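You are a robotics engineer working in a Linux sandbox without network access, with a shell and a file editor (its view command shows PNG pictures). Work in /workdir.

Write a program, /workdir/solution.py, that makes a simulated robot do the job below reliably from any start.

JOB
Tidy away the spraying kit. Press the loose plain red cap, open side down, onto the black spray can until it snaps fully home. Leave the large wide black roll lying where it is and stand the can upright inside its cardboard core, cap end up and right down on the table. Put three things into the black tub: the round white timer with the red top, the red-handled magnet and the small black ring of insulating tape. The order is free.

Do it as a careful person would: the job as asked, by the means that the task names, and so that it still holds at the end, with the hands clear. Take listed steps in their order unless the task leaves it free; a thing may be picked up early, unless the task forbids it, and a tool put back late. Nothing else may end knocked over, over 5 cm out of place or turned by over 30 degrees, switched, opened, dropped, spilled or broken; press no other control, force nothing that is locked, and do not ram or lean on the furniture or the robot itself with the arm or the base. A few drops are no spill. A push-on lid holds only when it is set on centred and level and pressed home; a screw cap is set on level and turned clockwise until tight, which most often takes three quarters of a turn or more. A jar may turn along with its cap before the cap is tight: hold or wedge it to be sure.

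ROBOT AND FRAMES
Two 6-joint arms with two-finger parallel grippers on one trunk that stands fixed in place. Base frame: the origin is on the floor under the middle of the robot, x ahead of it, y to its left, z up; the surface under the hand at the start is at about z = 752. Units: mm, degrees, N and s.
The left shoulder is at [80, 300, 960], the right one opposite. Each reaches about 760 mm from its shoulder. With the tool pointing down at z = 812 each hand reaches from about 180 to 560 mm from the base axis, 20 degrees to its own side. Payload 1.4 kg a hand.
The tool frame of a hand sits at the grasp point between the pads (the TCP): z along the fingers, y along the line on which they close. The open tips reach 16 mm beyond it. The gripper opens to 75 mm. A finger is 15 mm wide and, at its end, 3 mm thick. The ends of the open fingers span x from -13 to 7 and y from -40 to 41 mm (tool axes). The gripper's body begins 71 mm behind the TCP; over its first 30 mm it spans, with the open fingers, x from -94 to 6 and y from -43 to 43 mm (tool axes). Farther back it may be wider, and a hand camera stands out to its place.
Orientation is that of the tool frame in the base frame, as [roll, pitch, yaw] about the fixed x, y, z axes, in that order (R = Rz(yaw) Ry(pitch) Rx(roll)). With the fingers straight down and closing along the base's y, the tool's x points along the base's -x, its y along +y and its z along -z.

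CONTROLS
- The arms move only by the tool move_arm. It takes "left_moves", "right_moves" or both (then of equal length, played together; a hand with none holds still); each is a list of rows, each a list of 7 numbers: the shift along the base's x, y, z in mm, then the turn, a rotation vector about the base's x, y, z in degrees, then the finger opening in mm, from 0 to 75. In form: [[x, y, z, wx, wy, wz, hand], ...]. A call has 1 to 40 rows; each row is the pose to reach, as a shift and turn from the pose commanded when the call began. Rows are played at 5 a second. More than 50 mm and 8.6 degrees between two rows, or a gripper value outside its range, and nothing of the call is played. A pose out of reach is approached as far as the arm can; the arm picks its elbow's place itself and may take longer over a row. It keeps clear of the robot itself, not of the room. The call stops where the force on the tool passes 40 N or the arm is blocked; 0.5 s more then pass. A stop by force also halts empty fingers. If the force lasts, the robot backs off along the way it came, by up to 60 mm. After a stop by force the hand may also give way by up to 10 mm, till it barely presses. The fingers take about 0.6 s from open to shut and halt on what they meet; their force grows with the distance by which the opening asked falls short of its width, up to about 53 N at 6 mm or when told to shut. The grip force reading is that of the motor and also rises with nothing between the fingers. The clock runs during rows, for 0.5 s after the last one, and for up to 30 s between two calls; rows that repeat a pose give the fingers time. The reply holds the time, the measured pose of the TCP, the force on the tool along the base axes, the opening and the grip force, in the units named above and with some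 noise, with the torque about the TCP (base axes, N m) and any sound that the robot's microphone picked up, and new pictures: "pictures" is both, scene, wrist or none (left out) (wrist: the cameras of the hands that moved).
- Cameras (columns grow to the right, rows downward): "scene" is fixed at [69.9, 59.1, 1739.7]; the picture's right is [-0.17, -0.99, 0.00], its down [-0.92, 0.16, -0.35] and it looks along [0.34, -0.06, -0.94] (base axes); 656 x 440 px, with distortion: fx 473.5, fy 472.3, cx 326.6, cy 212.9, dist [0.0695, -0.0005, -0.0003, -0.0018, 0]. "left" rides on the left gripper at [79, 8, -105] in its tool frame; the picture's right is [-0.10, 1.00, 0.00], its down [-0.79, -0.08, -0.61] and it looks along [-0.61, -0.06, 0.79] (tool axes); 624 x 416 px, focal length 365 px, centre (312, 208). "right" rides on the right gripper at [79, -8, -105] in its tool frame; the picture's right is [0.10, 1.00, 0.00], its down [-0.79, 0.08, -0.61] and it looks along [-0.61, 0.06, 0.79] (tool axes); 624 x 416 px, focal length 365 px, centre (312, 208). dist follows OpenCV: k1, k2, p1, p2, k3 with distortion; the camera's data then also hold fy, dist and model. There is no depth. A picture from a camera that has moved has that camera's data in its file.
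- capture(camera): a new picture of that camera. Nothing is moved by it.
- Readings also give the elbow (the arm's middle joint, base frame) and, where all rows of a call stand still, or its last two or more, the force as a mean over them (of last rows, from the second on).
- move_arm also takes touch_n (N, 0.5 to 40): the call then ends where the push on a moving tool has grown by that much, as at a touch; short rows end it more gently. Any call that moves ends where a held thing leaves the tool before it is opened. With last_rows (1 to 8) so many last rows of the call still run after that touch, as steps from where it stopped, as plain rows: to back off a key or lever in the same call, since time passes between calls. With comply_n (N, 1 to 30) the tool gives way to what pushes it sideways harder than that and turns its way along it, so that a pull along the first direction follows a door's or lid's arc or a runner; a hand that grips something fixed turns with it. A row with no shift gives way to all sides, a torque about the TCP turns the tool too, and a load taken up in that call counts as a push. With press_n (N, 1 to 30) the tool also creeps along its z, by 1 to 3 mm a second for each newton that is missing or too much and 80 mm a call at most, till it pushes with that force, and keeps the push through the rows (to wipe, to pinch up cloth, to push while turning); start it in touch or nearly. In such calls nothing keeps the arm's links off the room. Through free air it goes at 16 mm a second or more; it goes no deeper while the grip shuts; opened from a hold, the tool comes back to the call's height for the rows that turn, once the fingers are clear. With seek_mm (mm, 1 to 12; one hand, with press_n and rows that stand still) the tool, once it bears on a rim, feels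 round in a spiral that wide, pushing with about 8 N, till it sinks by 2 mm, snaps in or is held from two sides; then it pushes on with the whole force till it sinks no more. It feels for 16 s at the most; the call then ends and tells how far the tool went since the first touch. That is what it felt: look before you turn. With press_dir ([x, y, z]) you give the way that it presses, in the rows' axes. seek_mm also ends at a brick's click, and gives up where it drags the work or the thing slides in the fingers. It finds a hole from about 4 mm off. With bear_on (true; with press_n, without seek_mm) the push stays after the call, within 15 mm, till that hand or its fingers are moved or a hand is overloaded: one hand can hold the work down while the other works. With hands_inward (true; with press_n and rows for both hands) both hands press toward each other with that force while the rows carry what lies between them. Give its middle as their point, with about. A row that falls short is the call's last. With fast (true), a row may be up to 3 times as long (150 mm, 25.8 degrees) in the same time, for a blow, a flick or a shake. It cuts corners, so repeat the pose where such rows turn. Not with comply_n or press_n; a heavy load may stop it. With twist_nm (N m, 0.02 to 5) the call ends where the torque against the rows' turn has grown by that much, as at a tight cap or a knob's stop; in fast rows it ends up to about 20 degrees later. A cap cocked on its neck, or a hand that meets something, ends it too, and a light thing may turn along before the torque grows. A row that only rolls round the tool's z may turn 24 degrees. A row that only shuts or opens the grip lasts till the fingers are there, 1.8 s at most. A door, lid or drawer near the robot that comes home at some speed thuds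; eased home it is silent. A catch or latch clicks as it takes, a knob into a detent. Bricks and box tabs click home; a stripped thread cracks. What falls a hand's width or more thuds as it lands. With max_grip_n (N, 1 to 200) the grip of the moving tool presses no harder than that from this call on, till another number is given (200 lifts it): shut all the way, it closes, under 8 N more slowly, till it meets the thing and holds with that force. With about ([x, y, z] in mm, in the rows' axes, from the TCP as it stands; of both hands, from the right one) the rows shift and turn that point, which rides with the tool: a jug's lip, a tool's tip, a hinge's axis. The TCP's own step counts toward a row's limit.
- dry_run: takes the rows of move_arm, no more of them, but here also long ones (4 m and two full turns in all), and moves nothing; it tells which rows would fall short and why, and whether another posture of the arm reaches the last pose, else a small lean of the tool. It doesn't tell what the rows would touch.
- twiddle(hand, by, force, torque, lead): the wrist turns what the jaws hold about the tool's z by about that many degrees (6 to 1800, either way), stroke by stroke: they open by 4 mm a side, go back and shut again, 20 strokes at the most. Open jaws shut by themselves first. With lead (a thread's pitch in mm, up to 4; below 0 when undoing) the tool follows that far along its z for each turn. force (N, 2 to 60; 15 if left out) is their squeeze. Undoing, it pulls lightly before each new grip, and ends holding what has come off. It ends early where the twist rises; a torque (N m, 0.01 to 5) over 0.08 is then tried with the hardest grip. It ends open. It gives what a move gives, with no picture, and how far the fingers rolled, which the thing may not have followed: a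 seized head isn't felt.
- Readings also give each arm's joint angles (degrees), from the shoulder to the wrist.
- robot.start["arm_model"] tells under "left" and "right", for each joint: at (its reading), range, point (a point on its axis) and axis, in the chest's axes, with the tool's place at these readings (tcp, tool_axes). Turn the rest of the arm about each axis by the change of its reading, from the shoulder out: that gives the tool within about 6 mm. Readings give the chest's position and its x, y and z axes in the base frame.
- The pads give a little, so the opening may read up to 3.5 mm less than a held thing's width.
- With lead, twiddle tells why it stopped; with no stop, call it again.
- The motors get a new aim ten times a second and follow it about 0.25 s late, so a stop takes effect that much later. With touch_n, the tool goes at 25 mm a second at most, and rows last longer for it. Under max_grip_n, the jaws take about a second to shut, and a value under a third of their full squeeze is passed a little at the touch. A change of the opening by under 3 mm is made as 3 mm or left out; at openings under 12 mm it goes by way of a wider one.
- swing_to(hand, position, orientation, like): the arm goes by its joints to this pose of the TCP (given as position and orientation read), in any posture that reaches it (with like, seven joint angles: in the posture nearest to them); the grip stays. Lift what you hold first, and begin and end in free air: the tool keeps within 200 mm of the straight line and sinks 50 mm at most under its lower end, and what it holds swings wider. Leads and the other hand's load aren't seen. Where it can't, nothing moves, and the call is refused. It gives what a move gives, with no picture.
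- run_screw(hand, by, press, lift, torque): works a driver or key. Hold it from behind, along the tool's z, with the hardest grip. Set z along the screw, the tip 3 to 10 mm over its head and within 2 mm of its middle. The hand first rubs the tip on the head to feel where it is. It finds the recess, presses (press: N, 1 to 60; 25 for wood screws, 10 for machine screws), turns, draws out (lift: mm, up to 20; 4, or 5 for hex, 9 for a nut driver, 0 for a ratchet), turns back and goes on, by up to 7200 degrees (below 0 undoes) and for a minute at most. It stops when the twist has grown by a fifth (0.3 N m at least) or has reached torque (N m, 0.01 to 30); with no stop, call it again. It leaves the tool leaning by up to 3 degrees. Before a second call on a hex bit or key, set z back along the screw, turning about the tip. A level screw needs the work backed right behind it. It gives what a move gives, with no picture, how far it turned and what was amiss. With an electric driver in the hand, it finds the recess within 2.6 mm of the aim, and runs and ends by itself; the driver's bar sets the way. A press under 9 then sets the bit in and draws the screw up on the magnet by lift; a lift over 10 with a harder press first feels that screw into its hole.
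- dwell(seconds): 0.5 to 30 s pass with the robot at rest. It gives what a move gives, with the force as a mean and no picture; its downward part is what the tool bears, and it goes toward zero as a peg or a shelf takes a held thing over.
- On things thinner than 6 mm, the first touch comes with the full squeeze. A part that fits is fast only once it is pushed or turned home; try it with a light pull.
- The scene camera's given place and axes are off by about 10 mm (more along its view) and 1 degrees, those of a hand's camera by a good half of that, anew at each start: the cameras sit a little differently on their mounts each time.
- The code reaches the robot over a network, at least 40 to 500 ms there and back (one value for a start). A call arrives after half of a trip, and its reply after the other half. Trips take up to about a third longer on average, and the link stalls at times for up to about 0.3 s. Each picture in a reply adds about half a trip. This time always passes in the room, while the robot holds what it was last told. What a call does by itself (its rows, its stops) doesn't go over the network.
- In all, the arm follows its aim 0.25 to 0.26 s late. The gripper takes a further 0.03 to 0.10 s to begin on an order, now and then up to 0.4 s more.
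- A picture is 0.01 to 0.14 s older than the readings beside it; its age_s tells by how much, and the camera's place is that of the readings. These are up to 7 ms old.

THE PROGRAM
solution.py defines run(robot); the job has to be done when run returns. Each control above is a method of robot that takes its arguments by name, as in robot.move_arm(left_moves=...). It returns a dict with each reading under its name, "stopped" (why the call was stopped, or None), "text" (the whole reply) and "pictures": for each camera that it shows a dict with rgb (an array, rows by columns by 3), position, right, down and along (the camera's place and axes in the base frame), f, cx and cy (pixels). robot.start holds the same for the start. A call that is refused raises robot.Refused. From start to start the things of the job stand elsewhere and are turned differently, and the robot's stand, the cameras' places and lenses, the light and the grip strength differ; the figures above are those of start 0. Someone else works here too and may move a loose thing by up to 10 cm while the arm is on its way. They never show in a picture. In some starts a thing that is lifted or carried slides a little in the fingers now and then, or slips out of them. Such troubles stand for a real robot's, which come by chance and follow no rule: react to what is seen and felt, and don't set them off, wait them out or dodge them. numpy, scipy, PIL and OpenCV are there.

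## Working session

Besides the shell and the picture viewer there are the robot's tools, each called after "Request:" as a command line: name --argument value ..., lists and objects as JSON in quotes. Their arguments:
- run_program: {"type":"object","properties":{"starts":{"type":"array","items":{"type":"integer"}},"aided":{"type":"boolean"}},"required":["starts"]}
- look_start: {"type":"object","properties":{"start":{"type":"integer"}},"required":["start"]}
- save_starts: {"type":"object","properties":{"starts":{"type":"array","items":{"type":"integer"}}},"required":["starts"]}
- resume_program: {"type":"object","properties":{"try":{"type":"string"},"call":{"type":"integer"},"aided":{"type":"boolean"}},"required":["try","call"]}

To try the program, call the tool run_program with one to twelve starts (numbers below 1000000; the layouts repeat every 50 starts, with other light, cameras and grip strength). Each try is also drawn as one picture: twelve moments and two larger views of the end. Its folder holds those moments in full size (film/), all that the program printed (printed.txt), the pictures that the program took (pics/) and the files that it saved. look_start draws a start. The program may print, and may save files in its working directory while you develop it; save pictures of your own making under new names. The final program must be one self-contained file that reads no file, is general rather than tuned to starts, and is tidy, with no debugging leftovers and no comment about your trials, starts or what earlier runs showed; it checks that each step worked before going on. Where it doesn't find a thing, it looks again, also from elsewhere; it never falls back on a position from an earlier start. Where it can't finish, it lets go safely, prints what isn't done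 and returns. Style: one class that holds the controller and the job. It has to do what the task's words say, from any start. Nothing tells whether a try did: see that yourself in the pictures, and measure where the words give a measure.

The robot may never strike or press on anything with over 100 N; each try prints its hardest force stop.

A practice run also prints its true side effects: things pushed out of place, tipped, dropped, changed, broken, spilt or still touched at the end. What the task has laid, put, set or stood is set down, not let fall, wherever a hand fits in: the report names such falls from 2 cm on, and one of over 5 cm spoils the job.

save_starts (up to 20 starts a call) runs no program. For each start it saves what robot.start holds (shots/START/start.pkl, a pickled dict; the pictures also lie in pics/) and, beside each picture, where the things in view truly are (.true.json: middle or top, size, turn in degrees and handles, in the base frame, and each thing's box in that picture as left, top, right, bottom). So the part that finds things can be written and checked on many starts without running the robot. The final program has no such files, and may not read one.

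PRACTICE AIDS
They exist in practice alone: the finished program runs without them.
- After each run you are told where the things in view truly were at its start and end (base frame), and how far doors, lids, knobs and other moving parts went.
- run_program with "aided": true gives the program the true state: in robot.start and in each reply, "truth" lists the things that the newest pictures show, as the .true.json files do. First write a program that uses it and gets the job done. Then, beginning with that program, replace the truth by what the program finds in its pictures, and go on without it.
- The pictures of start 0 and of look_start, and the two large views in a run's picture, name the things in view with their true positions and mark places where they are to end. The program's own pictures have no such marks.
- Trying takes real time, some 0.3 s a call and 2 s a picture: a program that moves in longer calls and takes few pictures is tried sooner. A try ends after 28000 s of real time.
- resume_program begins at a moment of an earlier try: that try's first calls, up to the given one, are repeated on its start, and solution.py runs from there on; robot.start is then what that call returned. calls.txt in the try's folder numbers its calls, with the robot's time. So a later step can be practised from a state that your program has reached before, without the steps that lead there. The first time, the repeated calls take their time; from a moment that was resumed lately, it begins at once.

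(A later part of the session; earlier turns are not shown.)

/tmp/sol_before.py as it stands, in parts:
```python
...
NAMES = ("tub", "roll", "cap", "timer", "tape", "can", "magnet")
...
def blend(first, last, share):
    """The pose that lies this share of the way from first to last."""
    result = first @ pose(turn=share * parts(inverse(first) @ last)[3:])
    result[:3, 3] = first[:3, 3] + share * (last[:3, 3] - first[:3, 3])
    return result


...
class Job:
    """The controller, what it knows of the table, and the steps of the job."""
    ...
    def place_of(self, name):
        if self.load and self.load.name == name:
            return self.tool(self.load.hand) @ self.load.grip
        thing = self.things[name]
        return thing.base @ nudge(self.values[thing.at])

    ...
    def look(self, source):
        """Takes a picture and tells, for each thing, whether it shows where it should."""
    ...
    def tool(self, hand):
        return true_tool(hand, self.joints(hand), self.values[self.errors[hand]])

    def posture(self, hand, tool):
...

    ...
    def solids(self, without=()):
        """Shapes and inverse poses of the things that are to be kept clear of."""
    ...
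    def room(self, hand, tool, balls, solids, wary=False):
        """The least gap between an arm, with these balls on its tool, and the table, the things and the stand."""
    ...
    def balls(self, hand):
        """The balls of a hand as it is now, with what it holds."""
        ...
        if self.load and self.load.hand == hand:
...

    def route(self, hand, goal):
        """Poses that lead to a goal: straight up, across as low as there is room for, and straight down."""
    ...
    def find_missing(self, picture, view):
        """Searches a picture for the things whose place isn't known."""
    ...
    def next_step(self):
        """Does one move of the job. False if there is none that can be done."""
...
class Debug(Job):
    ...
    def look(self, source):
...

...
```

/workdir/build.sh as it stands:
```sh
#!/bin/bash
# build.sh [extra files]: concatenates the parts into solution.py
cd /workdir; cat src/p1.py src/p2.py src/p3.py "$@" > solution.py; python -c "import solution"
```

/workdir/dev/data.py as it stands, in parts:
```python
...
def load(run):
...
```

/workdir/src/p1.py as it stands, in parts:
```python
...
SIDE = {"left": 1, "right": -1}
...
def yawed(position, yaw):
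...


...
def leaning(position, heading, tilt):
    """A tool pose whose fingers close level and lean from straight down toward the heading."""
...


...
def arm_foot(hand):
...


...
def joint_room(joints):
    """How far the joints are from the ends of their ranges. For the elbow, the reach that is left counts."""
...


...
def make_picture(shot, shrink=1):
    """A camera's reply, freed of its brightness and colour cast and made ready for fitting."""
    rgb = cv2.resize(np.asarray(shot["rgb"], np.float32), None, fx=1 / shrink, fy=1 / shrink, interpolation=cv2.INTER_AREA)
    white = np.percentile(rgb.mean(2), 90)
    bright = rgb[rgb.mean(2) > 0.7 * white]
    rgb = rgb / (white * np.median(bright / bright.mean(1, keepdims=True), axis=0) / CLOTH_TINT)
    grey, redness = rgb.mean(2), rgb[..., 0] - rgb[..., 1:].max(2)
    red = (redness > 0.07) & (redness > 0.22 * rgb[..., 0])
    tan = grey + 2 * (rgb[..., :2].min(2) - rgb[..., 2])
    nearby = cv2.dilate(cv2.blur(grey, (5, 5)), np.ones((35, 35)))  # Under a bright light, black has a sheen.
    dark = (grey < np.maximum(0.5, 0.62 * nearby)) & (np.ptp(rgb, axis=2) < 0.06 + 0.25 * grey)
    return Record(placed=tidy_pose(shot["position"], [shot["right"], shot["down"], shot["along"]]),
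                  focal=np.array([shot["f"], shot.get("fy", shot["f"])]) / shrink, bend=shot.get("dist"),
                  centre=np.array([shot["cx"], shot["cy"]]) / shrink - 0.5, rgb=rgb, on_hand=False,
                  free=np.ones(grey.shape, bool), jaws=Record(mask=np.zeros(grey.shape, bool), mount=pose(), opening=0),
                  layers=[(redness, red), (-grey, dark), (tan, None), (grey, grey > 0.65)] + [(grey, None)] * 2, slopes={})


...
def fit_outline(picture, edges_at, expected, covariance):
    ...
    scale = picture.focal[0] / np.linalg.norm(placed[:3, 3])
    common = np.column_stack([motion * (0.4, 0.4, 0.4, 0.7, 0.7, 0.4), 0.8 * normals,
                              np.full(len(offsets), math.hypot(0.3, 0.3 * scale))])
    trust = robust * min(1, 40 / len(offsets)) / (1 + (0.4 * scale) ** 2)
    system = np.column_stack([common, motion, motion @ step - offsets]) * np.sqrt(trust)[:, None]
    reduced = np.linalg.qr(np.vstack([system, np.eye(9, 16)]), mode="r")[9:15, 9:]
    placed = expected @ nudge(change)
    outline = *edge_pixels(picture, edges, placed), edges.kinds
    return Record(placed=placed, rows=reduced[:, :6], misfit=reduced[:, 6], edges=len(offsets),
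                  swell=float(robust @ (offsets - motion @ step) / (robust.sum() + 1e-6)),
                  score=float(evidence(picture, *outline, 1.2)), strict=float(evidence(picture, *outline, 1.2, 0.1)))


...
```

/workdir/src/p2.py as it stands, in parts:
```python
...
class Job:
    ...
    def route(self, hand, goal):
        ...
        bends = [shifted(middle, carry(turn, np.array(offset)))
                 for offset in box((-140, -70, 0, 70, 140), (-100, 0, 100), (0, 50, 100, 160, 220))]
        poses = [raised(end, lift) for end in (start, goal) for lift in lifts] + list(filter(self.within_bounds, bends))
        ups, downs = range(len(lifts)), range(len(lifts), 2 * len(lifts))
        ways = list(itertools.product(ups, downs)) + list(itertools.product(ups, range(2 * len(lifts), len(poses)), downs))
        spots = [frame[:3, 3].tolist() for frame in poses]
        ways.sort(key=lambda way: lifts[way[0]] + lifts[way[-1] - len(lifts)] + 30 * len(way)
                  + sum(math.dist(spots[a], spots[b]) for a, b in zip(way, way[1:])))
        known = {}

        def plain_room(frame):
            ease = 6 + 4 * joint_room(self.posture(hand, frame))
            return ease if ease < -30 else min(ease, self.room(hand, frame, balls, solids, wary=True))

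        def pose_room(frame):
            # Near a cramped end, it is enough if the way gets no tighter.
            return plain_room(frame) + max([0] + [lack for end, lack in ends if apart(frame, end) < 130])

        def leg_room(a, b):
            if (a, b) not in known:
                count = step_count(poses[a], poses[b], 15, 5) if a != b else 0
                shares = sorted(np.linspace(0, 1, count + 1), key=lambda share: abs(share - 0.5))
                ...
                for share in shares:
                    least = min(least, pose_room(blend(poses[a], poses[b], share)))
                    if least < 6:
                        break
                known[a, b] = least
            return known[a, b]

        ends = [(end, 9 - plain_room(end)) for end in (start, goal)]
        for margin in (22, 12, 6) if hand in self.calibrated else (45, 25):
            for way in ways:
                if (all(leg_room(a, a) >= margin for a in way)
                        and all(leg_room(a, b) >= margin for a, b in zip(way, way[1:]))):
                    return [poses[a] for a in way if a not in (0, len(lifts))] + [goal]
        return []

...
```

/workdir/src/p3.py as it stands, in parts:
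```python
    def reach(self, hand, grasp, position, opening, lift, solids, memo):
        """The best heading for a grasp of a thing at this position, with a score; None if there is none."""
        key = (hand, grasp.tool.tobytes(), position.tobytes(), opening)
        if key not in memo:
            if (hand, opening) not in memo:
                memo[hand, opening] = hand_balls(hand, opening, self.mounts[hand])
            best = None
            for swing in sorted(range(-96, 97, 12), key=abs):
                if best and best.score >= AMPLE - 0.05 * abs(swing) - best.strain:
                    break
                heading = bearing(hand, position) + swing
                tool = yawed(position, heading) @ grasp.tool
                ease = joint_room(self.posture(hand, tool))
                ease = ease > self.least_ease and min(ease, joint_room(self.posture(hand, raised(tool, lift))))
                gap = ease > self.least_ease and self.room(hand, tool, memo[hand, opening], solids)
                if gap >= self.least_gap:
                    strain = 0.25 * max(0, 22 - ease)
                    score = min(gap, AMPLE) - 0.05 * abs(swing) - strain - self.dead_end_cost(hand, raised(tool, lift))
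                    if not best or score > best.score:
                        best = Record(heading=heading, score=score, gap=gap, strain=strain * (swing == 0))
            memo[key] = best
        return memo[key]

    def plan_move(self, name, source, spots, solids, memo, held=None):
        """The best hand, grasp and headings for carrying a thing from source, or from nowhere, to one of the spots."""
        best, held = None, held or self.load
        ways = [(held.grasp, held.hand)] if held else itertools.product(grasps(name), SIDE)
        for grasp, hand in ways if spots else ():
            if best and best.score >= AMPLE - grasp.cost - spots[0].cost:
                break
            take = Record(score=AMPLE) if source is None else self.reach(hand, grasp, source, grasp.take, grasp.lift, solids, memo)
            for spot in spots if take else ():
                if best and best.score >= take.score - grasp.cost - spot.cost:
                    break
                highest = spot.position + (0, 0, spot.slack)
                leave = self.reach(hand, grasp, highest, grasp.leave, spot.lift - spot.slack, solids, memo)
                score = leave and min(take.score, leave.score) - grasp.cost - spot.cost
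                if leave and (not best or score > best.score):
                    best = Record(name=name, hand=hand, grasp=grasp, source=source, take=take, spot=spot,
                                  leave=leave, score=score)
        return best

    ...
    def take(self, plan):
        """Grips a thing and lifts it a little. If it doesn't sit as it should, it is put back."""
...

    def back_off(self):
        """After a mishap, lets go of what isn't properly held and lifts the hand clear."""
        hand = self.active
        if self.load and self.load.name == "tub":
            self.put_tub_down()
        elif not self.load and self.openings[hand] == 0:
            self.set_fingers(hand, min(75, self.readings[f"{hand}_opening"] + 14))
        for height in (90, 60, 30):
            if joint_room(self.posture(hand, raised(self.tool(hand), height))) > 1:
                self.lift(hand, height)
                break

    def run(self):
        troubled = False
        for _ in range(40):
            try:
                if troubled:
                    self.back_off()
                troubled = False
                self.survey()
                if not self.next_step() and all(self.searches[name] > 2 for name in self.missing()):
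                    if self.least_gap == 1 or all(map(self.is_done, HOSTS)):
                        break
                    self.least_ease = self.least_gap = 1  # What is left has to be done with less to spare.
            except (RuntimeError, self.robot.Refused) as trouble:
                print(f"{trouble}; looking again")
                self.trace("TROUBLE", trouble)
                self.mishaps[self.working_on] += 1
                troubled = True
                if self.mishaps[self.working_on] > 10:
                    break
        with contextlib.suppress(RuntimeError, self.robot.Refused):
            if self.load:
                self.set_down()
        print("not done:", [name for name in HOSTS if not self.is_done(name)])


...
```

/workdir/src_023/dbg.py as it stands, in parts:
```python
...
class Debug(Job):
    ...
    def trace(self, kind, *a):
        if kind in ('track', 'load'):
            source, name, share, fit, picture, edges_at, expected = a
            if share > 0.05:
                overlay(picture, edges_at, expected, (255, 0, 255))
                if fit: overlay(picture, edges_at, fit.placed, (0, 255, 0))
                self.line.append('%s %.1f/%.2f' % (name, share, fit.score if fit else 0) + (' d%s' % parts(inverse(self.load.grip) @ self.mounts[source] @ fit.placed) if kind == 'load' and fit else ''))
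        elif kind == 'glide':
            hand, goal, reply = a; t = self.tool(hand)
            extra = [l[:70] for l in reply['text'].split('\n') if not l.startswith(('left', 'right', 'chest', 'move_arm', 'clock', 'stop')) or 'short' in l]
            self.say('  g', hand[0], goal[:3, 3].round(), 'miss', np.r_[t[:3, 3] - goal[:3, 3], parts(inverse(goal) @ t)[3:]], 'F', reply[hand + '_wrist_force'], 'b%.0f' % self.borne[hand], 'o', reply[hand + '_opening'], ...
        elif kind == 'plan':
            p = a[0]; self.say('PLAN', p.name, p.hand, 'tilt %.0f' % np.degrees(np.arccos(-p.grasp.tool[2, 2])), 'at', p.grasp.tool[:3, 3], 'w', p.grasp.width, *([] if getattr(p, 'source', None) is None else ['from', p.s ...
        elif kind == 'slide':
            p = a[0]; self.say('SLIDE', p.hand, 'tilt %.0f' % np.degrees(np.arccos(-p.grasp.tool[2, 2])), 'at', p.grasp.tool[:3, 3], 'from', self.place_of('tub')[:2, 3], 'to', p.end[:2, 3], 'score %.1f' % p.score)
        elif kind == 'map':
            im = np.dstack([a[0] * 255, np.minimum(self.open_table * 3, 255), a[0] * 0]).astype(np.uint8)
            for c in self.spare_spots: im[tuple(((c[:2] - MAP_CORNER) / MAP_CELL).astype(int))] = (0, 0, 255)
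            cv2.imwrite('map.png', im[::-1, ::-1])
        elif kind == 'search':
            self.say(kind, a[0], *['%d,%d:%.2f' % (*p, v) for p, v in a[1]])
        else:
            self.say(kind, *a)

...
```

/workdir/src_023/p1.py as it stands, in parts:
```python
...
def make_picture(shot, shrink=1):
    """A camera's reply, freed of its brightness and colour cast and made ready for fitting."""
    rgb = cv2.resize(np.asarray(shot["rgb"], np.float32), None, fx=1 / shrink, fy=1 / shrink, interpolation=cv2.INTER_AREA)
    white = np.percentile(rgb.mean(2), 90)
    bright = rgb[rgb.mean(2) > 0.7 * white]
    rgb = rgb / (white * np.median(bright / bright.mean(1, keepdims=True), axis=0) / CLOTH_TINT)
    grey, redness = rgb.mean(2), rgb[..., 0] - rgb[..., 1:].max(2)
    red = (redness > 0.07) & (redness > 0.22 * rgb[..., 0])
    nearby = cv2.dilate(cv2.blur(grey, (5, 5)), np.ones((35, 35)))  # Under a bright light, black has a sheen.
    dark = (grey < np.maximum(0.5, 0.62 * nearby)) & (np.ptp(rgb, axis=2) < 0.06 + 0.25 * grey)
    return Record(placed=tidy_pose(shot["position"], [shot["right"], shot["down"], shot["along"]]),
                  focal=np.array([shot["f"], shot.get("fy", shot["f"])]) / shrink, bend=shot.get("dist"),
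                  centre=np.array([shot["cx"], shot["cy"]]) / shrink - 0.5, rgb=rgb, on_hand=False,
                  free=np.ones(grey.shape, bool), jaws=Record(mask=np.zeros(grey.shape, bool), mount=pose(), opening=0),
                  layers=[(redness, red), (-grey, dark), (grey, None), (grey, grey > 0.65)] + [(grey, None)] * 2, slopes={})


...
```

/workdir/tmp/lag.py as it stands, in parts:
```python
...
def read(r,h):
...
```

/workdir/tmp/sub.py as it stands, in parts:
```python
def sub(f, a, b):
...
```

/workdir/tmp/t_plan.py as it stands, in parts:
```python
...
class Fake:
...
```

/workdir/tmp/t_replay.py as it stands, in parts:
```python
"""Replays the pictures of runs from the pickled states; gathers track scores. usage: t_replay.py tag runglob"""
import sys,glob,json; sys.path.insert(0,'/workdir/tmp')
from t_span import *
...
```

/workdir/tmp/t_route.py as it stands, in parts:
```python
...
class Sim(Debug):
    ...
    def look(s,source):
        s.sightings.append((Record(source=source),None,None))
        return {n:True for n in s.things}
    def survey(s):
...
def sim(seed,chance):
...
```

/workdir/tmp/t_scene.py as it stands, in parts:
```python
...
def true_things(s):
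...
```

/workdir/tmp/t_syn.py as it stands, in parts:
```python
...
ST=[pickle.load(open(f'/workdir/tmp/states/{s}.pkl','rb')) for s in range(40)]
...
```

```bash
cd /workdir; sed -n '/408.0 PLAN/,/457.7 PLAN/p' runs/023_start119/log.txt | cut -c1-210
```

```text
408.0 PLAN can right tilt 55 at [ -5.7   0.  146. ] w 65 from [426. -93. 751.] hd 30 gap 65 -> roll [0. 0. 0.] hd 18 gap 80 rest [0. 0. 0.] score 12.9
411.4   g r [421. -95. 987.] miss [-2.  -0.3 -2.2  0.1  0.2 -0.2] F [0.2, -0.1, 2.0] b0 o 74.9 
411.4 LOOK 59 right roll 0.3/0.79; tub 0.1/0.00; can 0.2/0.00 
413.1   g r [418. -96. 999.] miss [ 2.   1.6  2.3 -0.  -0.4 -0.1] F [0.1, 0.6, -2.2] b0 o 74.9 
416.2   g r [ 215. -361.  987.] miss [-0.3  0.9  0.9 -0.1 -0.5  1. ] F [0.9, 1.8, -2.4] b0 o 74.9 
416.2 LOOK 60 right roll 1.0/0.73; tub 0.5/0.82; can 0.9/0.86 
419.8   g r [421. -95. 987.] miss [-1.4 -2.4 -2.9  0.1  1.2 -0.9] F [-2.7, -2.8, -1.0] b0 o 74.9 
419.8   fingers r 75 -> 74.9 grip 0.2
420.9   g r [420. -95. 986.] miss [ 0.9  0.8  1.1  0.2 -0.3 -0.3] F [1.1, -1.0, 1.4] b0 o 74.9 
422.3   g r [421. -94. 958.] miss [-1.2 -0.3 -1.4 -0.2  0.1  0. ] F [0.8, -0.2, 3.3] b0 o 74.9 
423.6   g r [421. -94. 940.] miss [-0.4  0.5  0.  -0.  -0.1  0.3] F [3.3, 0.8, 1.1] b0 o 74.9 
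424.8   g r [421. -94. 924.] miss [ 0.4 -0.   0.9  0.2 -0.1 -0.3] F [1.9, 0.3, 0.7] b0 o 74.9 
426.1   g r [421. -94. 909.] miss [ 0.1 -0.9 -0.4  0.1  0.1 -0. ] F [-1.6, -0.5, 3.1] b0 o 74.9 
427.1   g r [421. -94. 899.] miss [-0.9  0.2 -0.2 -0.   0.2 -0. ] F [1.0, -0.2, 2.1] b0 o 74.9 
427.1 LOOK 61 right roll 0.9/0.79; can 0.6/0.64  MOVED can [-2.1 -0.2 -0. ]
429.6   fingers r 0 -> 65.5 grip 28.5
430.9   g r [420. -94. 901.] miss [ 0.1  0.6 -0.8 -0.1 -0.   0.1] F [1.0, -0.1, -5.8] b4 o 65.5 
432.3   g r [420. -94. 929.] miss [-1.2 -1.4 -2.6  0.1  1.   0.1] F [-0.1, -0.5, -6.8] b4 o 65.5 
432.3 LOOK 62 right can 0.5/0.52 d[ 0.3 -1.1  0.1 -0.1  0.3 -0. ]; roll 0.8/0.75 
434.5   g r [419. -95. 976.] miss [ 0.5 -0.5 -0.3  0.1  0.   0.1] F [-0.5, 1.2, -6.7] b4 o 65.5 
436.0   g r [380. -62. 973.] miss [ 0.3 -0.2  1.4  0.1 -0.2 -0.5] F [2.4, 2.2, -2.3] b4 o 65.5 
436.0 LOOK 63 right can 0.5/0.41 d[-0.2 -0.1 -0.  -0.   0.1  0. ]; roll 0.6/0.65; tub 0.2/0.68 
439.9   g r [ 658. -111.  988.] miss [-0.4 -0.2 -2.5  0.1  0.2  0.5] F [-9.2, -2.5, -5.3] b4 o 65.5 
441.1   g r [ 658. -111.  973.] miss [-1.4 -1.1  0.5  0.1  0.4 -0.2] F [-6.7, -1.6, -4.2] b4 o 65.5 
441.1 LOOK 64 right can 0.5/0.54 d[-0.3 -0.1 -0.1 -0.   0.3 -0. ]; tub 0.2/0.93 
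441.1 LOOK 65 scene roll 0.5/0.83; tub 1.0/0.77 
443.2   g r [ 657. -110.  969.] miss [-0.   0.5 -0.2 -0.1  0.2  0. ] F [6.5, 1.9, -2.4] b4 o 65.5 
444.7   g r [ 657. -110.  939.] miss [ 1.4  1.2  6.  -0.  -1.1  0.1] F [2.2, 1.6, 0.7] b4 o 65.5 
445.7   g r [ 657. -110.  941.] miss [ 2.1  0.3  3.8 -0.  -0.8  0.1] F [-13.6, -3.7, -4.1] b4 o 65.5 
446.8   g r [ 657. -110.  941.] miss [ 2.1  1.2  4.2 -0.1 -0.7  0. ] F [2.4, 1.3, -0.2] b4 o 65.5 
447.8   g r [ 657. -110.  941.] miss [ 3.   1.6  3.3  0.  -1.  -0. ] F [-2.3, -0.9, -0.3] b4 o 65.5 
448.9   g r [ 657. -110.  940.] miss [ 2.9  0.2  4.4  0.  -1.2  0. ] F [6.1, 1.8, 0.8] b4 o 65.5 
448.9 TROUBLE the can met something on its way down
449.9   g r [ 660. -110.  953.] miss [ -7.1  -2.4 -12.3   0.1   2.8   0.1] F [-8.6, -2.4, -6.1] b4 o 65.5 
451.1   g r [ 660. -110.  967.] miss [ -4.5  -2.5 -12.5   0.1   2.   -0.1] F [-4.7, -0.5, -7.4] b4 o 65.5 
453.0   g r [ 660. -110. 1035.] miss [ 2.   0.1  6.4  0.1 -0.9 -0.2] F [-6.4, -1.4, -5.7] b4 o 65.5 
453.0   fingers l 75 -> 74.9 grip 0.1
457.7   g r [ 255. -300. 1060.] miss [ 1.4  1.9  3.1 -0.2 -1.   0.1] F [1.4, 1.2, -0.6] b4 o 65.5 
457.7 LOOK 66 scene roll 1.0/0.83; tub 1.0/0.78 
457.7   fingers l 75 -> 74.9 grip 0.0
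457.7 SURVEY {'tub': [676, 83, 750], 'roll': [662, -109, 750], 'can': [181, -299, 936]} real 865 cpu 66 s, call 298
457.7 PLAN can right tilt 55 at [ -5.7   0.  146. ] w 65 -> None [455. -15. 750.] hd 36 gap 70 rest [0. 0. 0.] score 11.4
```

```bash
cd /workdir; ps aux | grep -c "t_route.py range"; cat tmp/r0.txt tmp/r1.txt | wc -l; cat tmp/r0.txt tmp/r1.txt | grep -E "NOWAY|LEFT|POOR|SHORT|Error" | cut -c1-300; cat > tmp/e2.py <<'E'
import sys; sys.path.insert(0,'/workdir/tmp')
from sub import *
sub('p1.py','''    nearby = cv2.dilate''','''    tan = grey + 2 * (rgb[..., :2].min(2) - rgb[..., 2])
    nearby = cv2.dilate''')
sub('p1.py','''(-grey, dark), (grey, None), (grey, grey > 0.65)]''','''(-grey, dark), (tan, None), (grey, grey > 0.65)]''')
E
grep -c "tan = grey" src/p1.py || python tmp/e2.py; ./build.sh src/dbg.py; cd tmp; export OPENBLAS_NUM_THREADS=1; timeout 560 python t_replay.py tan "02[23]_*"; ls -la replay_*.pkl
```

```text
3
31
202 b7 cap r25 11, SLIDE r41 89mm -1, mag r25 10, tap~ l30 3, tap r30 6, !right NOWAY@carry_out/take/grip/grip, tap~ l25 0, tap r30 6, tim l55 8, SLIDE r36 79mm 3, can r25 15 ok 106s
218 b23 cap l20 11, tim~ l25 8, !left NOWAY@carry_out, tim~ l25 13, tim~ r55 8, SLIDE l70 204mm -14, mag~ r35 8, mag l30 11, tap l30 6, tim l25 5, SLIDE l70 194mm -2, can r35 14 ok 69s
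0
-rw-r--r-- 1 agent agent 202147 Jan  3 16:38 replay_old.pkl
-rw-r--r-- 1 agent agent 202147 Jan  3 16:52 replay_tan.pkl
```

```bash
cd /workdir/tmp; python - <<'E'
import pickle, numpy as np
A=pickle.load(open('replay_old.pkl','rb')); B=pickle.load(open('replay_tan.pkl','rb'))
for name in ('tape','roll'):
  for scene in (False,True):
    K=[k for k in A if k in B and k[3]==name and (k[2]=='scene')==scene]
    a=np.array([A[k][0] for k in K]); b=np.array([B[k][0] for k in K])
    print(name,'scene' if scene else 'wrist',len(K),'median %.2f -> %.2f'%(np.median(a),np.median(b)),'worst drop %.2f'%(b-a).min())
    print('   low:',*['%s/%d %.2f>%.2f'%(K[i][0][9:],K[i][1],a[i],b[i]) for i in np.argsort(np.minimum(a,b))[:22]])
E
cat r0.txt r1.txt | wc -l; cat r0.txt r1.txt | grep -E "NOWAY|LEFT|POOR|SHORT|Error" | cut -c1-300
```

```text
tape wrist 220 median 0.87 -> 0.89 worst drop -0.02
   low: 55/29 0.00>0.02 55/22 0.00>0.01 106/22 0.00>0.00 106/22 0.01>0.01 55/90 0.01>0.02 102/152 0.01>0.01 55/22 0.01>0.02 104/21 0.02>0.02 118/118 0.02>0.02 55/32 0.04>0.05 108/122 0.06>0.06 108/104 0.06>0.07 114/31 0.06>0.08 55/93 0.08>0.10 55/19 0.10>0.08 55/19 0.09>0.09 55/25 0.09>0.09 106/20 0.12>0.12 116/62 0.12>0.12 102/106 0.13>0.13 106/20 0.15>0.15 118/173 0.20>0.21
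tape scene 106 median 0.86 -> 0.88 worst drop -0.00
   low: 55/111 0.00>0.00 108/144 0.00>0.01 102/158 0.03>0.03 118/123 0.03>0.04 108/110 0.06>0.06 106/155 0.79>0.82 106/189 0.79>0.82 106/123 0.79>0.82 119/131 0.80>0.83 119/97 0.81>0.83 119/166 0.81>0.84 104/134 0.82>0.85 119/73 0.82>0.86 104/167 0.82>0.86 104/105 0.83>0.86 106/138 0.83>0.85 106/172 0.83>0.86 106/108 0.83>0.86 120/41 0.83>0.87 119/33 0.83>0.86 118/149 0.83>0.87 120/70 0.83>0.87
roll wrist 475 median 0.75 -> 0.77 worst drop -0.13
   low: 116/23 0.00>0.00 111/25 0.01>0.02 114/199 0.01>0.02 115/23 0.01>0.02 120/22 0.02>0.02 102/23 0.02>0.03 115/152 0.03>0.04 117/21 0.04>0.04 112/53 0.06>0.07 119/54 0.10>0.07 113/94 0.07>0.08 104/216 0.08>0.10 106/307 0.11>0.08 113/126 0.10>0.11 102/68 0.10>0.10 104/24 0.11>0.12 119/147 0.12>0.12 120/67 0.12>0.12 107/36 0.16>0.16 101/23 0.16>0.16 107/29 0.16>0.16 107/43 0.16>0.17
roll scene 230 median 0.83 -> 0.85 worst drop 0.00
   low: 104/297 0.48>0.62 100/191 0.53>0.61 116/183 0.55>0.64 113/174 0.55>0.63 118/286 0.56>0.64 106/360 0.57>0.64 106/299 0.57>0.64 108/260 0.59>0.63 102/345 0.59>0.61 102/359 0.59>0.63 119/351 0.59>0.63 115/211 0.60>0.65 110/220 0.60>0.67 117/201 0.60>0.64 104/282 0.60>0.70 107/281 0.61>0.64 109/229 0.61>0.64 55/175 0.61>0.66 111/213 0.61>0.62 103/246 0.62>0.66 114/276 0.62>0.67 55/143 0.62>0.66
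120
202 b7 cap r25 11, SLIDE r41 89mm -1, mag r25 10, tap~ l30 3, tap r30 6, !right NOWAY@carry_out/take/grip/grip, tap~ l25 0, tap r30 6, tim l55 8, SLIDE r36 79mm 3, can r25 15 ok 106s
218 b23 cap l20 11, tim~ l25 8, !left NOWAY@carry_out, tim~ l25 13, tim~ r55 8, SLIDE l70 204mm -14, mag~ r35 8, mag l30 11, tap l30 6, tim l25 5, SLIDE l70 194mm -2, can r35 14 ok 69s
232 b25 !right camera shows too little, !right NOWAY@park, !right NOWAY@park, !right NOWAY@park, !right NOWAY@park, !right NOWAY@park, !right NOWAY@park, !right NOWAY@park, !right NOWAY@park, !right NOWAY@park, !right NOWAY@park LEFT ['cap', 'magnet', 'tape', 'timer', 'can'] 1s
261 b19 cap l25 11, SLIDE r31 34mm 2, mag r45 -7, tap l35 -4, tim l45 5, can r25 15 POOR 66s
309 b23 cap l20 12, SLIDE l46 37mm 1, mag~ r55 -0, !right NOWAY@carry_out, mag r55 -1, tap l40 2, tim l45 9, can r30 14 ok 43s
```

```bash
cd /workdir/tmp && python - <<'E'
import pickle, numpy as np
A=pickle.load(open('replay_old.pkl','rb')); B=pickle.load(open('replay_tan.pkl','rb'))
K=[k for k in A if k in B and k[3] in('tape','roll') and 0.22<max(A[k][0],B[k][0]) and min(A[k][0],B[k][0])<0.52]
print(*['%s/%d%s %.2f>%.2f;'%(k[0][9:],k[1],k[3][0],A[k][0],B[k][0]) for k in K])
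E
cat > d232.py <<'E'
from t_route import *
for n in NAMES:
    print(n,sorted((round(min(math.dist(st['things'][n].base[:2,3],(397,300*s)) for s in (1,-1))),i) for i,st in enumerate(ST))[:6])
J,b=sim(232,0.15)
print({n:J.place_of(n)[:2,3].round() for n in J.things}); print(J.tool('right')[:3,3], J.room('right',J.tool('right'),J.balls('right'),J.solids(),True))
E
OPENBLAS_NUM_THREADS=1 python d232.py
```

```text
100/137r 0.42>0.48; 100/154r 0.48>0.51; 101/38r 0.34>0.35; 101/276r 0.22>0.23; 101/278r 0.40>0.42; 102/226r 0.46>0.47; 102/227r 0.46>0.47; 102/297r 0.36>0.37; 102/319r 0.39>0.40; 103/24r 0.40>0.40; 104/149r 0.49>0.51; 104/229r 0.46>0.52; 104/297r 0.48>0.62; 106/63r 0.42>0.46; 106/103r 0.58>0.46; 106/362r 0.50>0.55; 108/25r 0.46>0.47; 109/25r 0.47>0.51; 109/28r 0.37>0.39; 109/92r 0.44>0.52; 106/64r 0.40>0.43; 106/81r 0.50>0.75; 106/88r 0.58>0.46; 106/211r 0.48>0.48; 106/215r 0.43>0.48; 106/222r 0.39>0.41; 109/27r 0.49>0.52; 109/67r 0.44>0.47; 109/90r 0.48>0.64; 112/68r 0.48>0.49; 112/119r 0.52>0.53; 112/121r 0.39>0.40; 112/171r 0.36>0.37; 112/206r 0.39>0.38; 112/228r 0.51>0.52; 113/37r 0.52>0.53; 113/46r 0.51>0.55; 113/156r 0.50>0.51; 114/36r 0.33>0.33; 115/57r 0.51>0.51; 115/85r 0.41>0.44; 117/24r 0.42>0.43; 117/57r 0.51>0.54; 117/151r 0.42>0.44; 117/161r 0.43>0.44; 118/25r 0.46>0.47; 118/51r 0.43>0.54; 118/126t 0.50>0.67; 118/130t 0.47>0.51; 118/143t 0.32>0.58; 118/153r 0.51>0.61; 118/153t 0.34>0.61; 118/163r 0.51>0.62; 118/163t 0.33>0.59; 118/166r 0.45>0.57; 118/166t 0.36>0.60; 119/94r 0.27>0.28; 119/223r 0.32>0.33; 120/82r 0.32>0.32; 120/84r 0.29>0.30; 120/167r 0.31>0.31; 120/189r 0.34>0.35; 55/160r 0.33>0.35; 55/172r 0.30>0.32;
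tub [(78, 5), (80, 28), (200, 38), (288, 16), (313, 10), (313, 12)]
roll [(61, 24), (79, 25), (94, 18), (110, 8), (125, 29), (128, 3)]
cap [(83, 37), (125, 5), (132, 11), (132, 27), (133, 28), (147, 23)]
timer [(139, 18), (142, 39), (153, 24), (160, 37), (173, 14), (186, 28)]
tape [(25, 17), (38, 12), (41, 14), (41, 21), (44, 7), (58, 37)]
can [(110, 29), (126, 15), (136, 32), (143, 13), (146, 25), (153, 2)]
magnet [(36, 0), (36, 16), (43, 14), (43, 35), (72, 25), (84, 13)]
{'cap': array([370.,  70.]), 'tub': array([585., -15.]), 'roll': array([ 599., -189.]), 'can': array([ 213., -102.]), 'timer': array([472.,  82.]), 'tape': array([381., 232.]), 'magnet': array([ 452., -388.])}
[ 395.8 -303.9  891.7] 71.6966645330944
```

```bash
cd /workdir/tmp && cat > d232.py <<'E'
from t_route import *
J,b=sim(232,0.15)
h='right'; goal=yawed(arm_foot(h),0)@leaning((195,0,100),0,22); s=J.tool(h)
for sh in np.linspace(0,1,8):
    f=blend(s,goal,sh); print(f[:3,3], J.posture(h,f), joint_room(J.posture(h,f)), J.room(h,f,J.balls(h),J.solids(),True))
print(J.values[J.errors[h]])
import traceback
try:
    J.survey(); print(J.tool(h)[:3,3]); J.next_step()
except Exception: traceback.print_exc()
f=J.tool(h); print(f[:3,3],J.posture(h,f), joint_room(J.posture(h,f)), J.room(h,f,J.balls(h),J.solids(),True))
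E
OPENBLAS_NUM_THREADS=1 python d232.py
```

```text
[ 395.8 -303.9  891.7] [-0.3 26.6 93.5 59.8 90.3 -0.3] 28.21575243161186 71.6966645330944
[ 375.6 -303.3  915.8] [-0.2 18.1 99.6 59.1 90.4 -0.2] 28.897972823284036 87.77955627441406
[ 355.5 -302.8  939.8] [ -0.1   9.8 104.2  59.6  90.5  -0.1] 28.426020371793143 92.34716796875
[ 335.4 -302.2  963.8] [  0.    1.9 107.4  61.1  90.6   0.1] 26.909997730771913 101.96568298339844
[ 315.3 -301.7  987.9] [  0.2  -5.7 109.4  63.5  90.8   0.3] 24.479993719976157 93.96663234806496
[ 295.2 -301.1 1011.9] [  0.4 -12.7 110.   66.7  91.    0.5] 21.29282511033267 91.76116429123702
[ 275.1 -300.6 1036. ] [  0.7 -19.  109.4  70.5  91.2   0.8] 17.52253279097917 98.30258068791896
[ 255. -300. 1060.] [  1.1 -24.5 107.6  74.7  91.5   1.1] 13.340500636420614 104.85256958007812
[-0.5  0.3 -0.4 -0.1 -1.  -1.   0.2  0.   0.5  0.5 -1.3 -1.2  8.9  0.4 -0.3 -0.3  0.9  2.3 -1. ]
[ 253.9 -300.1 1060.6]
[ 341.8  -36.5 1020.3] [ 43.7  23.2  68.2  75.6  83.1 -30.3] 12.44133064662931 65.02618408203125Traceback (most recent call last):
  File "/workdir/tmp/d232.py", line 9, in <module>
    J.survey(); print(J.tool(h)[:3,3]); J.next_step()
                                        ~~~~~~~~~~~^^
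  File "/workdir/solution.py", line 1842, in next_step
    self.calibrate(plan.hand, [self.place_of(plan.name)[:3, 3], self.place_of(host)[:3, 3]])
    ~~~~~~~~~~~~~~^^^^^^^^^^^^^^^^^^^^^^^^^^^^^^^^^^^^^^^^^^^^^^^^^^^^^^^^^^^^^^^^^^^^^^^^^^
  File "/workdir/solution.py", line 1609, in calibrate
    raise RuntimeError(f"the {hand} camera shows too little")
RuntimeError: the right camera shows too little
```

```bash
cd /workdir/tmp && cat >> d232.py <<'E'
s=J.tool(h)
for sh in np.linspace(0,1,8):
    f=blend(s,goal,sh); print(f[:3,3], J.posture(h,f), joint_room(J.posture(h,f)), J.room(h,f,J.balls(h),J.solids(),True))
print(len(J.route(h,goal)), h in J.calibrated, len(J.sightings))
J.calibrated.add(h); print(len(J.route(h,goal)))
E
OPENBLAS_NUM_THREADS=1 python d232.py 2>&1 | tail -11
```

```text
[ 341.8  -36.5 1020.3] [ 43.7  23.2  68.2  75.6  83.1 -30.3] 12.44133064662931 65.02618408203125
[ 341.8  -36.5 1020.3] [ 43.7  23.2  68.2  75.6  83.1 -30.3] 12.44133064662931 65.02618408203125
[ 329.4  -74.1 1026. ] [ 40.6  13.6  80.   71.4  85.1 -22.8] 16.611416288899576 69.70984649658203
[ 317.  -111.8 1031.7] [ 37.    5.1  88.9  69.3  87.  -16. ] 18.704158115436556 76.08577728271484
[ 304.6 -149.4 1037.3] [ 32.6  -2.6  95.8  68.8  88.8 -10. ] 19.2223478072449 82.45329284667969
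[ 292.2 -187.1 1043. ] [ 27.1  -9.5 100.9  69.5  90.4  -5. ] 18.54093453805983 95.42312622070312
[ 279.8 -224.7 1048.7] [ 20.2 -15.7 104.4  71.   91.5  -1.3] 17.04541344544367 104.85256958007812
[ 267.4 -262.4 1054.3] [ 11.6 -20.8 106.6  72.8  91.9   0.8] 15.165284712653289 104.85256958007812
[ 255. -300. 1060.] [  1.1 -24.5 107.6  74.7  91.5   1.1] 13.340500636420629 104.85256958007812
1 False 2
1
```

```bash
cd /workdir && cat > tmp/e3.py <<'E'
import sys; sys.path.insert(0,'/workdir/tmp')
from sub import *
sub('p2.py','''        known = {}

        def plain_room(frame):
            ease = 6 + 4 * joint_room(self.posture(hand, frame))
            return ease if ease < -30 else min(ease, self.room(hand, frame, balls, solids, wary=True))
''','''        known, doubt = {}, 0 if hand in self.calibrated else 22

        def plain_room(frame):
            ease = 6 + 4 * joint_room(self.posture(hand, frame))
            return ease if ease < -30 else min(ease, self.room(hand, frame, balls, solids, wary=True) - doubt)
''')
sub('p2.py','''        for margin in (22, 12, 6) if hand in self.calibrated else (45, 25):
''','''        for margin in (22, 12, 6):
''')
sub('p3.py','''    def back_off(self):
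        """After a mishap, lets go of what isn't properly held and lifts the hand clear."""
        hand = self.active
        if self.load''','''    def back_off(self, hand):
        """Lets go of what isn't properly held, and lifts the hand clear."""
        if self.load''')
sub('p3.py','''        troubled = False
        for _ in range(40):
            try:
                if troubled:
                    self.back_off()
                troubled = False
''','''        hemmed_in = list(SIDE)
        for _ in range(40):
            try:
                while hemmed_in:
                    self.back_off(hemmed_in.pop())
''')
sub('p3.py','''                troubled = True
''','''                hemmed_in.append(self.active)
''')
sub('p3.py','''best = Record(heading=heading, score=score, gap=gap, strain=strain * (swing == 0))''','''best = Record(heading=heading, score=score, strain=strain * (swing == 0))''')
sub('p3.py','''                    best = Record(name=name, hand=hand, grasp=grasp, source=source, take=take, spot=spot,
                                  leave=leave, score=score)''','''                    best = Record(name=name, hand=hand, grasp=grasp, take=take, spot=spot, leave=leave, score=score)''')
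sub('p1.py','''misfit=reduced[:, 6], edges=len(offsets),
''','''misfit=reduced[:, 6],
''')
sub('dbg.py',"""*([] if getattr(p, 'source', None) is None else ['from', p.source.round(), 'hd %.0f gap %.0f' % (p.take.heading, p.take.gap)])""","""*([] if not hasattr(p.take, 'heading') else ['from', self.place_of(p.name)[:3, 3].round(), 'hd %.0f sc %.0f' % (p.take.heading, p.take.score)])""")
sub('dbg.py',"""'hd %.0f gap %.0f' % (p.leave.heading, getattr(p.leave, 'gap', 0))""","""'hd %.0f sc %.0f' % (p.leave.heading, getattr(p.leave, 'score', 0))""")
E
python tmp/e3.py; grep -n "\.source\b\|\.gap\b\|\.edges\b" src/p[123].py | grep -v "view.source\|shape.gap"; sed -i 's/not hasattr(p.take, .heading.)/not hasattr(getattr(p, "take", None), "heading")/' src/dbg.py; ./build.sh src/dbg.py; cd tmp; sed -i 's/s.sightings.append((Record(source=source),None,None))/s.sightings+=[(Record(source=source),None,None)]*3/' t_route.py; export OPENBLAS_NUM_THREADS=1; (python t_route.py "[232,202]" 0.15 &  python t_route.py "[218,309]" 0.15; wait)
```

```text
232 b25 cap r15 13, mag r45 2, tap r40 1, tim r45 7, can r40 14 ok 28s
218 b23 cap l20 11, tim~ l25 8, !moved timer, SLIDE l70 167mm -16, mag~ r35 3, mag l40 6, tap l35 4, tim l40 11, SLIDE l70 157mm -2, can r35 14 ok 57s
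309 b23 cap l20 12, SLIDE l46 37mm 1, mag~ l65 -1, mag l45 3, tap l35 2, tim l40 11, can r30 14 ok 39s
202 b7 cap r25 11, SLIDE r41 89mm -1, mag r25 11, tap~ l30 3, tap r30 6, !right NOWAY@carry_out/take/grip/grip, tap~ l25 0, tap r30 6, !moved tape, tap r30 6, tim l55 7, SLIDE r36 80mm 3, can r25 15 ok 74s
```

```bash
cd /workdir/tmp; export OPENBLAS_NUM_THREADS=1; ls find_*.pkl; time timeout 575 python t_find.py "ALL" tan
```

```text
find_base.pkl
find_new.pkl
find_wb.pkl
tub visible 90 low: 30:0.62 72:0.62 80:0.62 22:0.64 31:0.64 34:0.64 52:0.64 76:0.65 81:0.67 | median 0.74 | bad: 10:0.60 0:0.59 71:0.58 55:0.50 2:0.47 105:0.47 84:0.46 | WRONG [17]
roll visible 30 low: 85:0.71 68:0.73 205:0.73 178:0.75 28:0.77 34:0.77 134:0.80 3:0.81 84:0.81 | median 0.84 | bad: 28:0.39 184:0.37 205:0.37 34:0.34 68:0.32 128:0.32 18:0.31 | WRONG []
cap visible 93 low: 34:0.82 67:0.82 184:0.82 5:0.83 28:0.83 78:0.83 0:0.84 3:0.84 75:0.84 | median 0.87 | bad: 54:0.87 84:0.87 18:0.86 228:0.85 13:0.84 34:0.84 53:0.84 | WRONG []
timer visible 96 low: 78:0.79 28:0.84 12:0.85 72:0.85 205:0.85 34:0.86 50:0.86 62:0.86 76:0.86 | median 0.88 | bad: 87:0.87 178:0.58 228:0.58 138:0.50 26:0.49 38:0.49 238:0.49 | WRONG []
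tape visible 90 low: 16:0.74 27:0.74 53:0.74 75:0.77 71:0.79 205:0.79 13:0.80 174:0.80 6:0.81 | median 0.86 | bad: 18:0.48 60:0.46 12:0.45 34:0.45 35:0.45 85:0.45 69:0.44 | WRONG []
can visible 91 low: 184:0.29NO 84:0.40NO 128:0.43NO 52:0.47 86:0.49 38:0.52 238:0.52 0:0.53 20:0.53 | median 0.63 | bad: 70:0.41 14:0.40 183:0.40 2:0.39 26:0.39 35:0.39 82:0.39 | WRONG []
magnet visible 66 low: 17:0.00NO 28:0.44NO 123:0.53 184:0.55 12:0.58 34:0.58 78:0.60 205:0.60 25:0.61 | median 0.69 | bad: 24:0.52 205:0.47 17:0.45 63:0.44 28:0.43 7:0.42 82:0.42 | WRONG []
real	2m34.856s
user	5m4.117s
sys	0m0.699s
```

```bash
cd /workdir/tmp; python - <<'E'
import pickle
A=pickle.load(open('find_wb.pkl','rb')); B=pickle.load(open('find_tan.pkl','rb'))
print(A[17]['tub'],B[17]['tub'])
for s in A:
    for n in A[s]:
        if s in B and A[s][n][0]!=B[s][n][0]: print(s,n,A[s][n],B[s][n])
for s in (10,0,71): print(s,A[s]['tub'],B[s]['tub'])
E
cd ..; ./build.sh src/dbg.py; grep -n "^RESUME" solution.py
```

```text
('', np.float64(0.74), np.float64(0.36), np.float64(1.0)) ('WRONG', np.float64(0.74), np.float64(0.36), np.float64(1.0))
17 tub ('', np.float64(0.74), np.float64(0.36), np.float64(1.0)) ('WRONG', np.float64(0.74), np.float64(0.36), np.float64(1.0))
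28 tub ('', np.float64(0.5), np.float64(0.38), np.float64(0.5374149659863946)) ('NO', np.float64(0.5), np.float64(0.38), np.float64(0.48299319727891155))
55 tub ('WRONG', 0, np.float64(0.5), np.float64(0.48214285714285715)) ('NO', 0, np.float64(0.5), np.float64(0.42857142857142855))
55 magnet ('NO', 0, np.float64(0.32), np.float64(0.8681318681318682)) ('', np.float64(0.65), np.float64(0.33), np.float64(1.0))
87 timer ('WRONG', np.float64(0.5), np.float64(0.87), np.float64(0.390625)) ('NO', np.float64(0.49), np.float64(0.87), np.float64(0.421875))
155 tub ('', np.float64(0.54), np.float64(0.45), np.float64(0.5)) ('NO', np.float64(0.54), np.float64(0.45), np.float64(0.49107142857142855))
178 tub ('', np.float64(0.54), np.float64(0.42), np.float64(0.6428571428571429)) ('NO', np.float64(0.54), np.float64(0.42), np.float64(0.6160714285714286))
178 timer ('', np.float64(0.72), np.float64(0.59), np.float64(0.609375)) ('NO', np.float64(0.72), np.float64(0.58), np.float64(0.671875))
178 can ('NO', np.float64(0.46), np.float64(0.32), np.float64(0.1787709497206704)) ('', np.float64(0.48), np.float64(0.35), np.float64(0.2569832402234637))
188 timer ('', np.float64(0.9), np.float64(0.46), np.float64(1.0)) ('NO', np.float64(0.9), np.float64(0.44), np.float64(1.0))
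228 timer ('', np.float64(0.88), np.float64(0.57), np.float64(1.0)) ('NO', np.float64(0.89), np.float64(0.58), np.float64(1.0))
10 ('', np.float64(0.8), np.float64(0.6), np.float64(1.0)) ('', np.float64(0.8), np.float64(0.6), np.float64(1.0))
0 ('', np.float64(0.75), np.float64(0.59), np.float64(1.0)) ('', np.float64(0.75), np.float64(0.59), np.float64(1.0))
71 ('', np.float64(0.73), np.float64(0.58), np.float64(1.0)) ('', np.float64(0.73), np.float64(0.58), np.float64(1.0))
1969:RESUME = None
```

```bash
cd /workdir/tmp; cat > d17.py <<'E'
from t_find import *
for s in (17,):
    r=Fake(); r.start=pickle.load(open(f'/workdir/shots/{s}/start.pkl','rb')); J=Debug(r)
    Job.look(J,'scene'); pic,view=J.newest['scene']; J.find_missing(pic,view); T=true_things(s)
    print({n:(J.place_of(n)[:2,3]-T[n]).round().tolist() for n in J.things if n in T}); print(J.values[J.errors['scene']])
print(open('log.txt').read())
E
OPENBLAS_NUM_THREADS=1 python d17.py; grep -h "SURVEY" ../runs/014_start17/log.txt | head -3 | cut -c1-230; python -c "
from t_plan import *
print(true_things(17))"
```

```text
{'tub': [-39.0, -22.0], 'cap': [-33.0, -17.0], 'timer': [-33.0, -25.0], 'tape': [-28.0, -16.0], 'can': [-36.0, -16.0]}
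[ 0.7 -1.9  1.1 -0.5 -0.2  0.2]
  0.0 search tub 598,50:0.74 652,50:0.29 436,311:0.36 571,77:0.29
  0.0 search roll 585,-100:0.85 670,-270:0.24 750,475:0.19 670,-55:0.15
  0.0 search cap 440,150:0.85 650,220:0.48 220,-185:0.15 440,-310:0.18
  0.0 search timer 630,215:0.89 435,150:0.79 435,-295:0.20 585,-110:0.13
  0.0 search timer 630,215:0.89 585,-110:0.14 435,-295:0.19 220,-170:0.09
  0.0 search tape 380,305:0.76 400,-20:0.38 640,-260:0.31 610,-130:0.18
  0.0 search can 365,-15:0.58 755,460:0.35 310,-190:0.30 835,-80:0.30
  0.0 search magnet 440,-280:0.45 245,-170:0.18 675,-365:0.15 170,110:0.07

  5.0 SURVEY {'tub': [592, 51, 750], 'roll': [579, -98, 750], 'cap': [437, 151, 750], 'timer': [626, 218, 750], 'tape': [378, 306, 750], 'can': [365, -13, 750], 'magnet': [442, -281, 750]} real 23 cpu 7 s, call 3
 70.2 SURVEY {'tub': [614, 52, 750], 'roll': [600, -98, 750], 'timer': [646, 219, 750], 'tape': [396, 307, 750], 'can': [384, -13, 750], 'magnet': [463, -281, 750]} real 161 cpu 13 s, call 42
130.4 SURVEY {'tub': [614, 54, 750], 'roll': [604, -97, 750], 'timer': [645, 222, 750], 'tape': [394, 307, 750], 'can': [383, -11, 750], 'magnet': [422, -365, 750]} real 318 cpu 55 s, call 55
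{'can': array([401.,   4.]), 'tape': array([406., 323.]), 'tub': array([631.,  74.]), 'magnet': array([ 490., -265.]), 'timer': array([659., 243.]), 'cap': array([470., 170.])}
```

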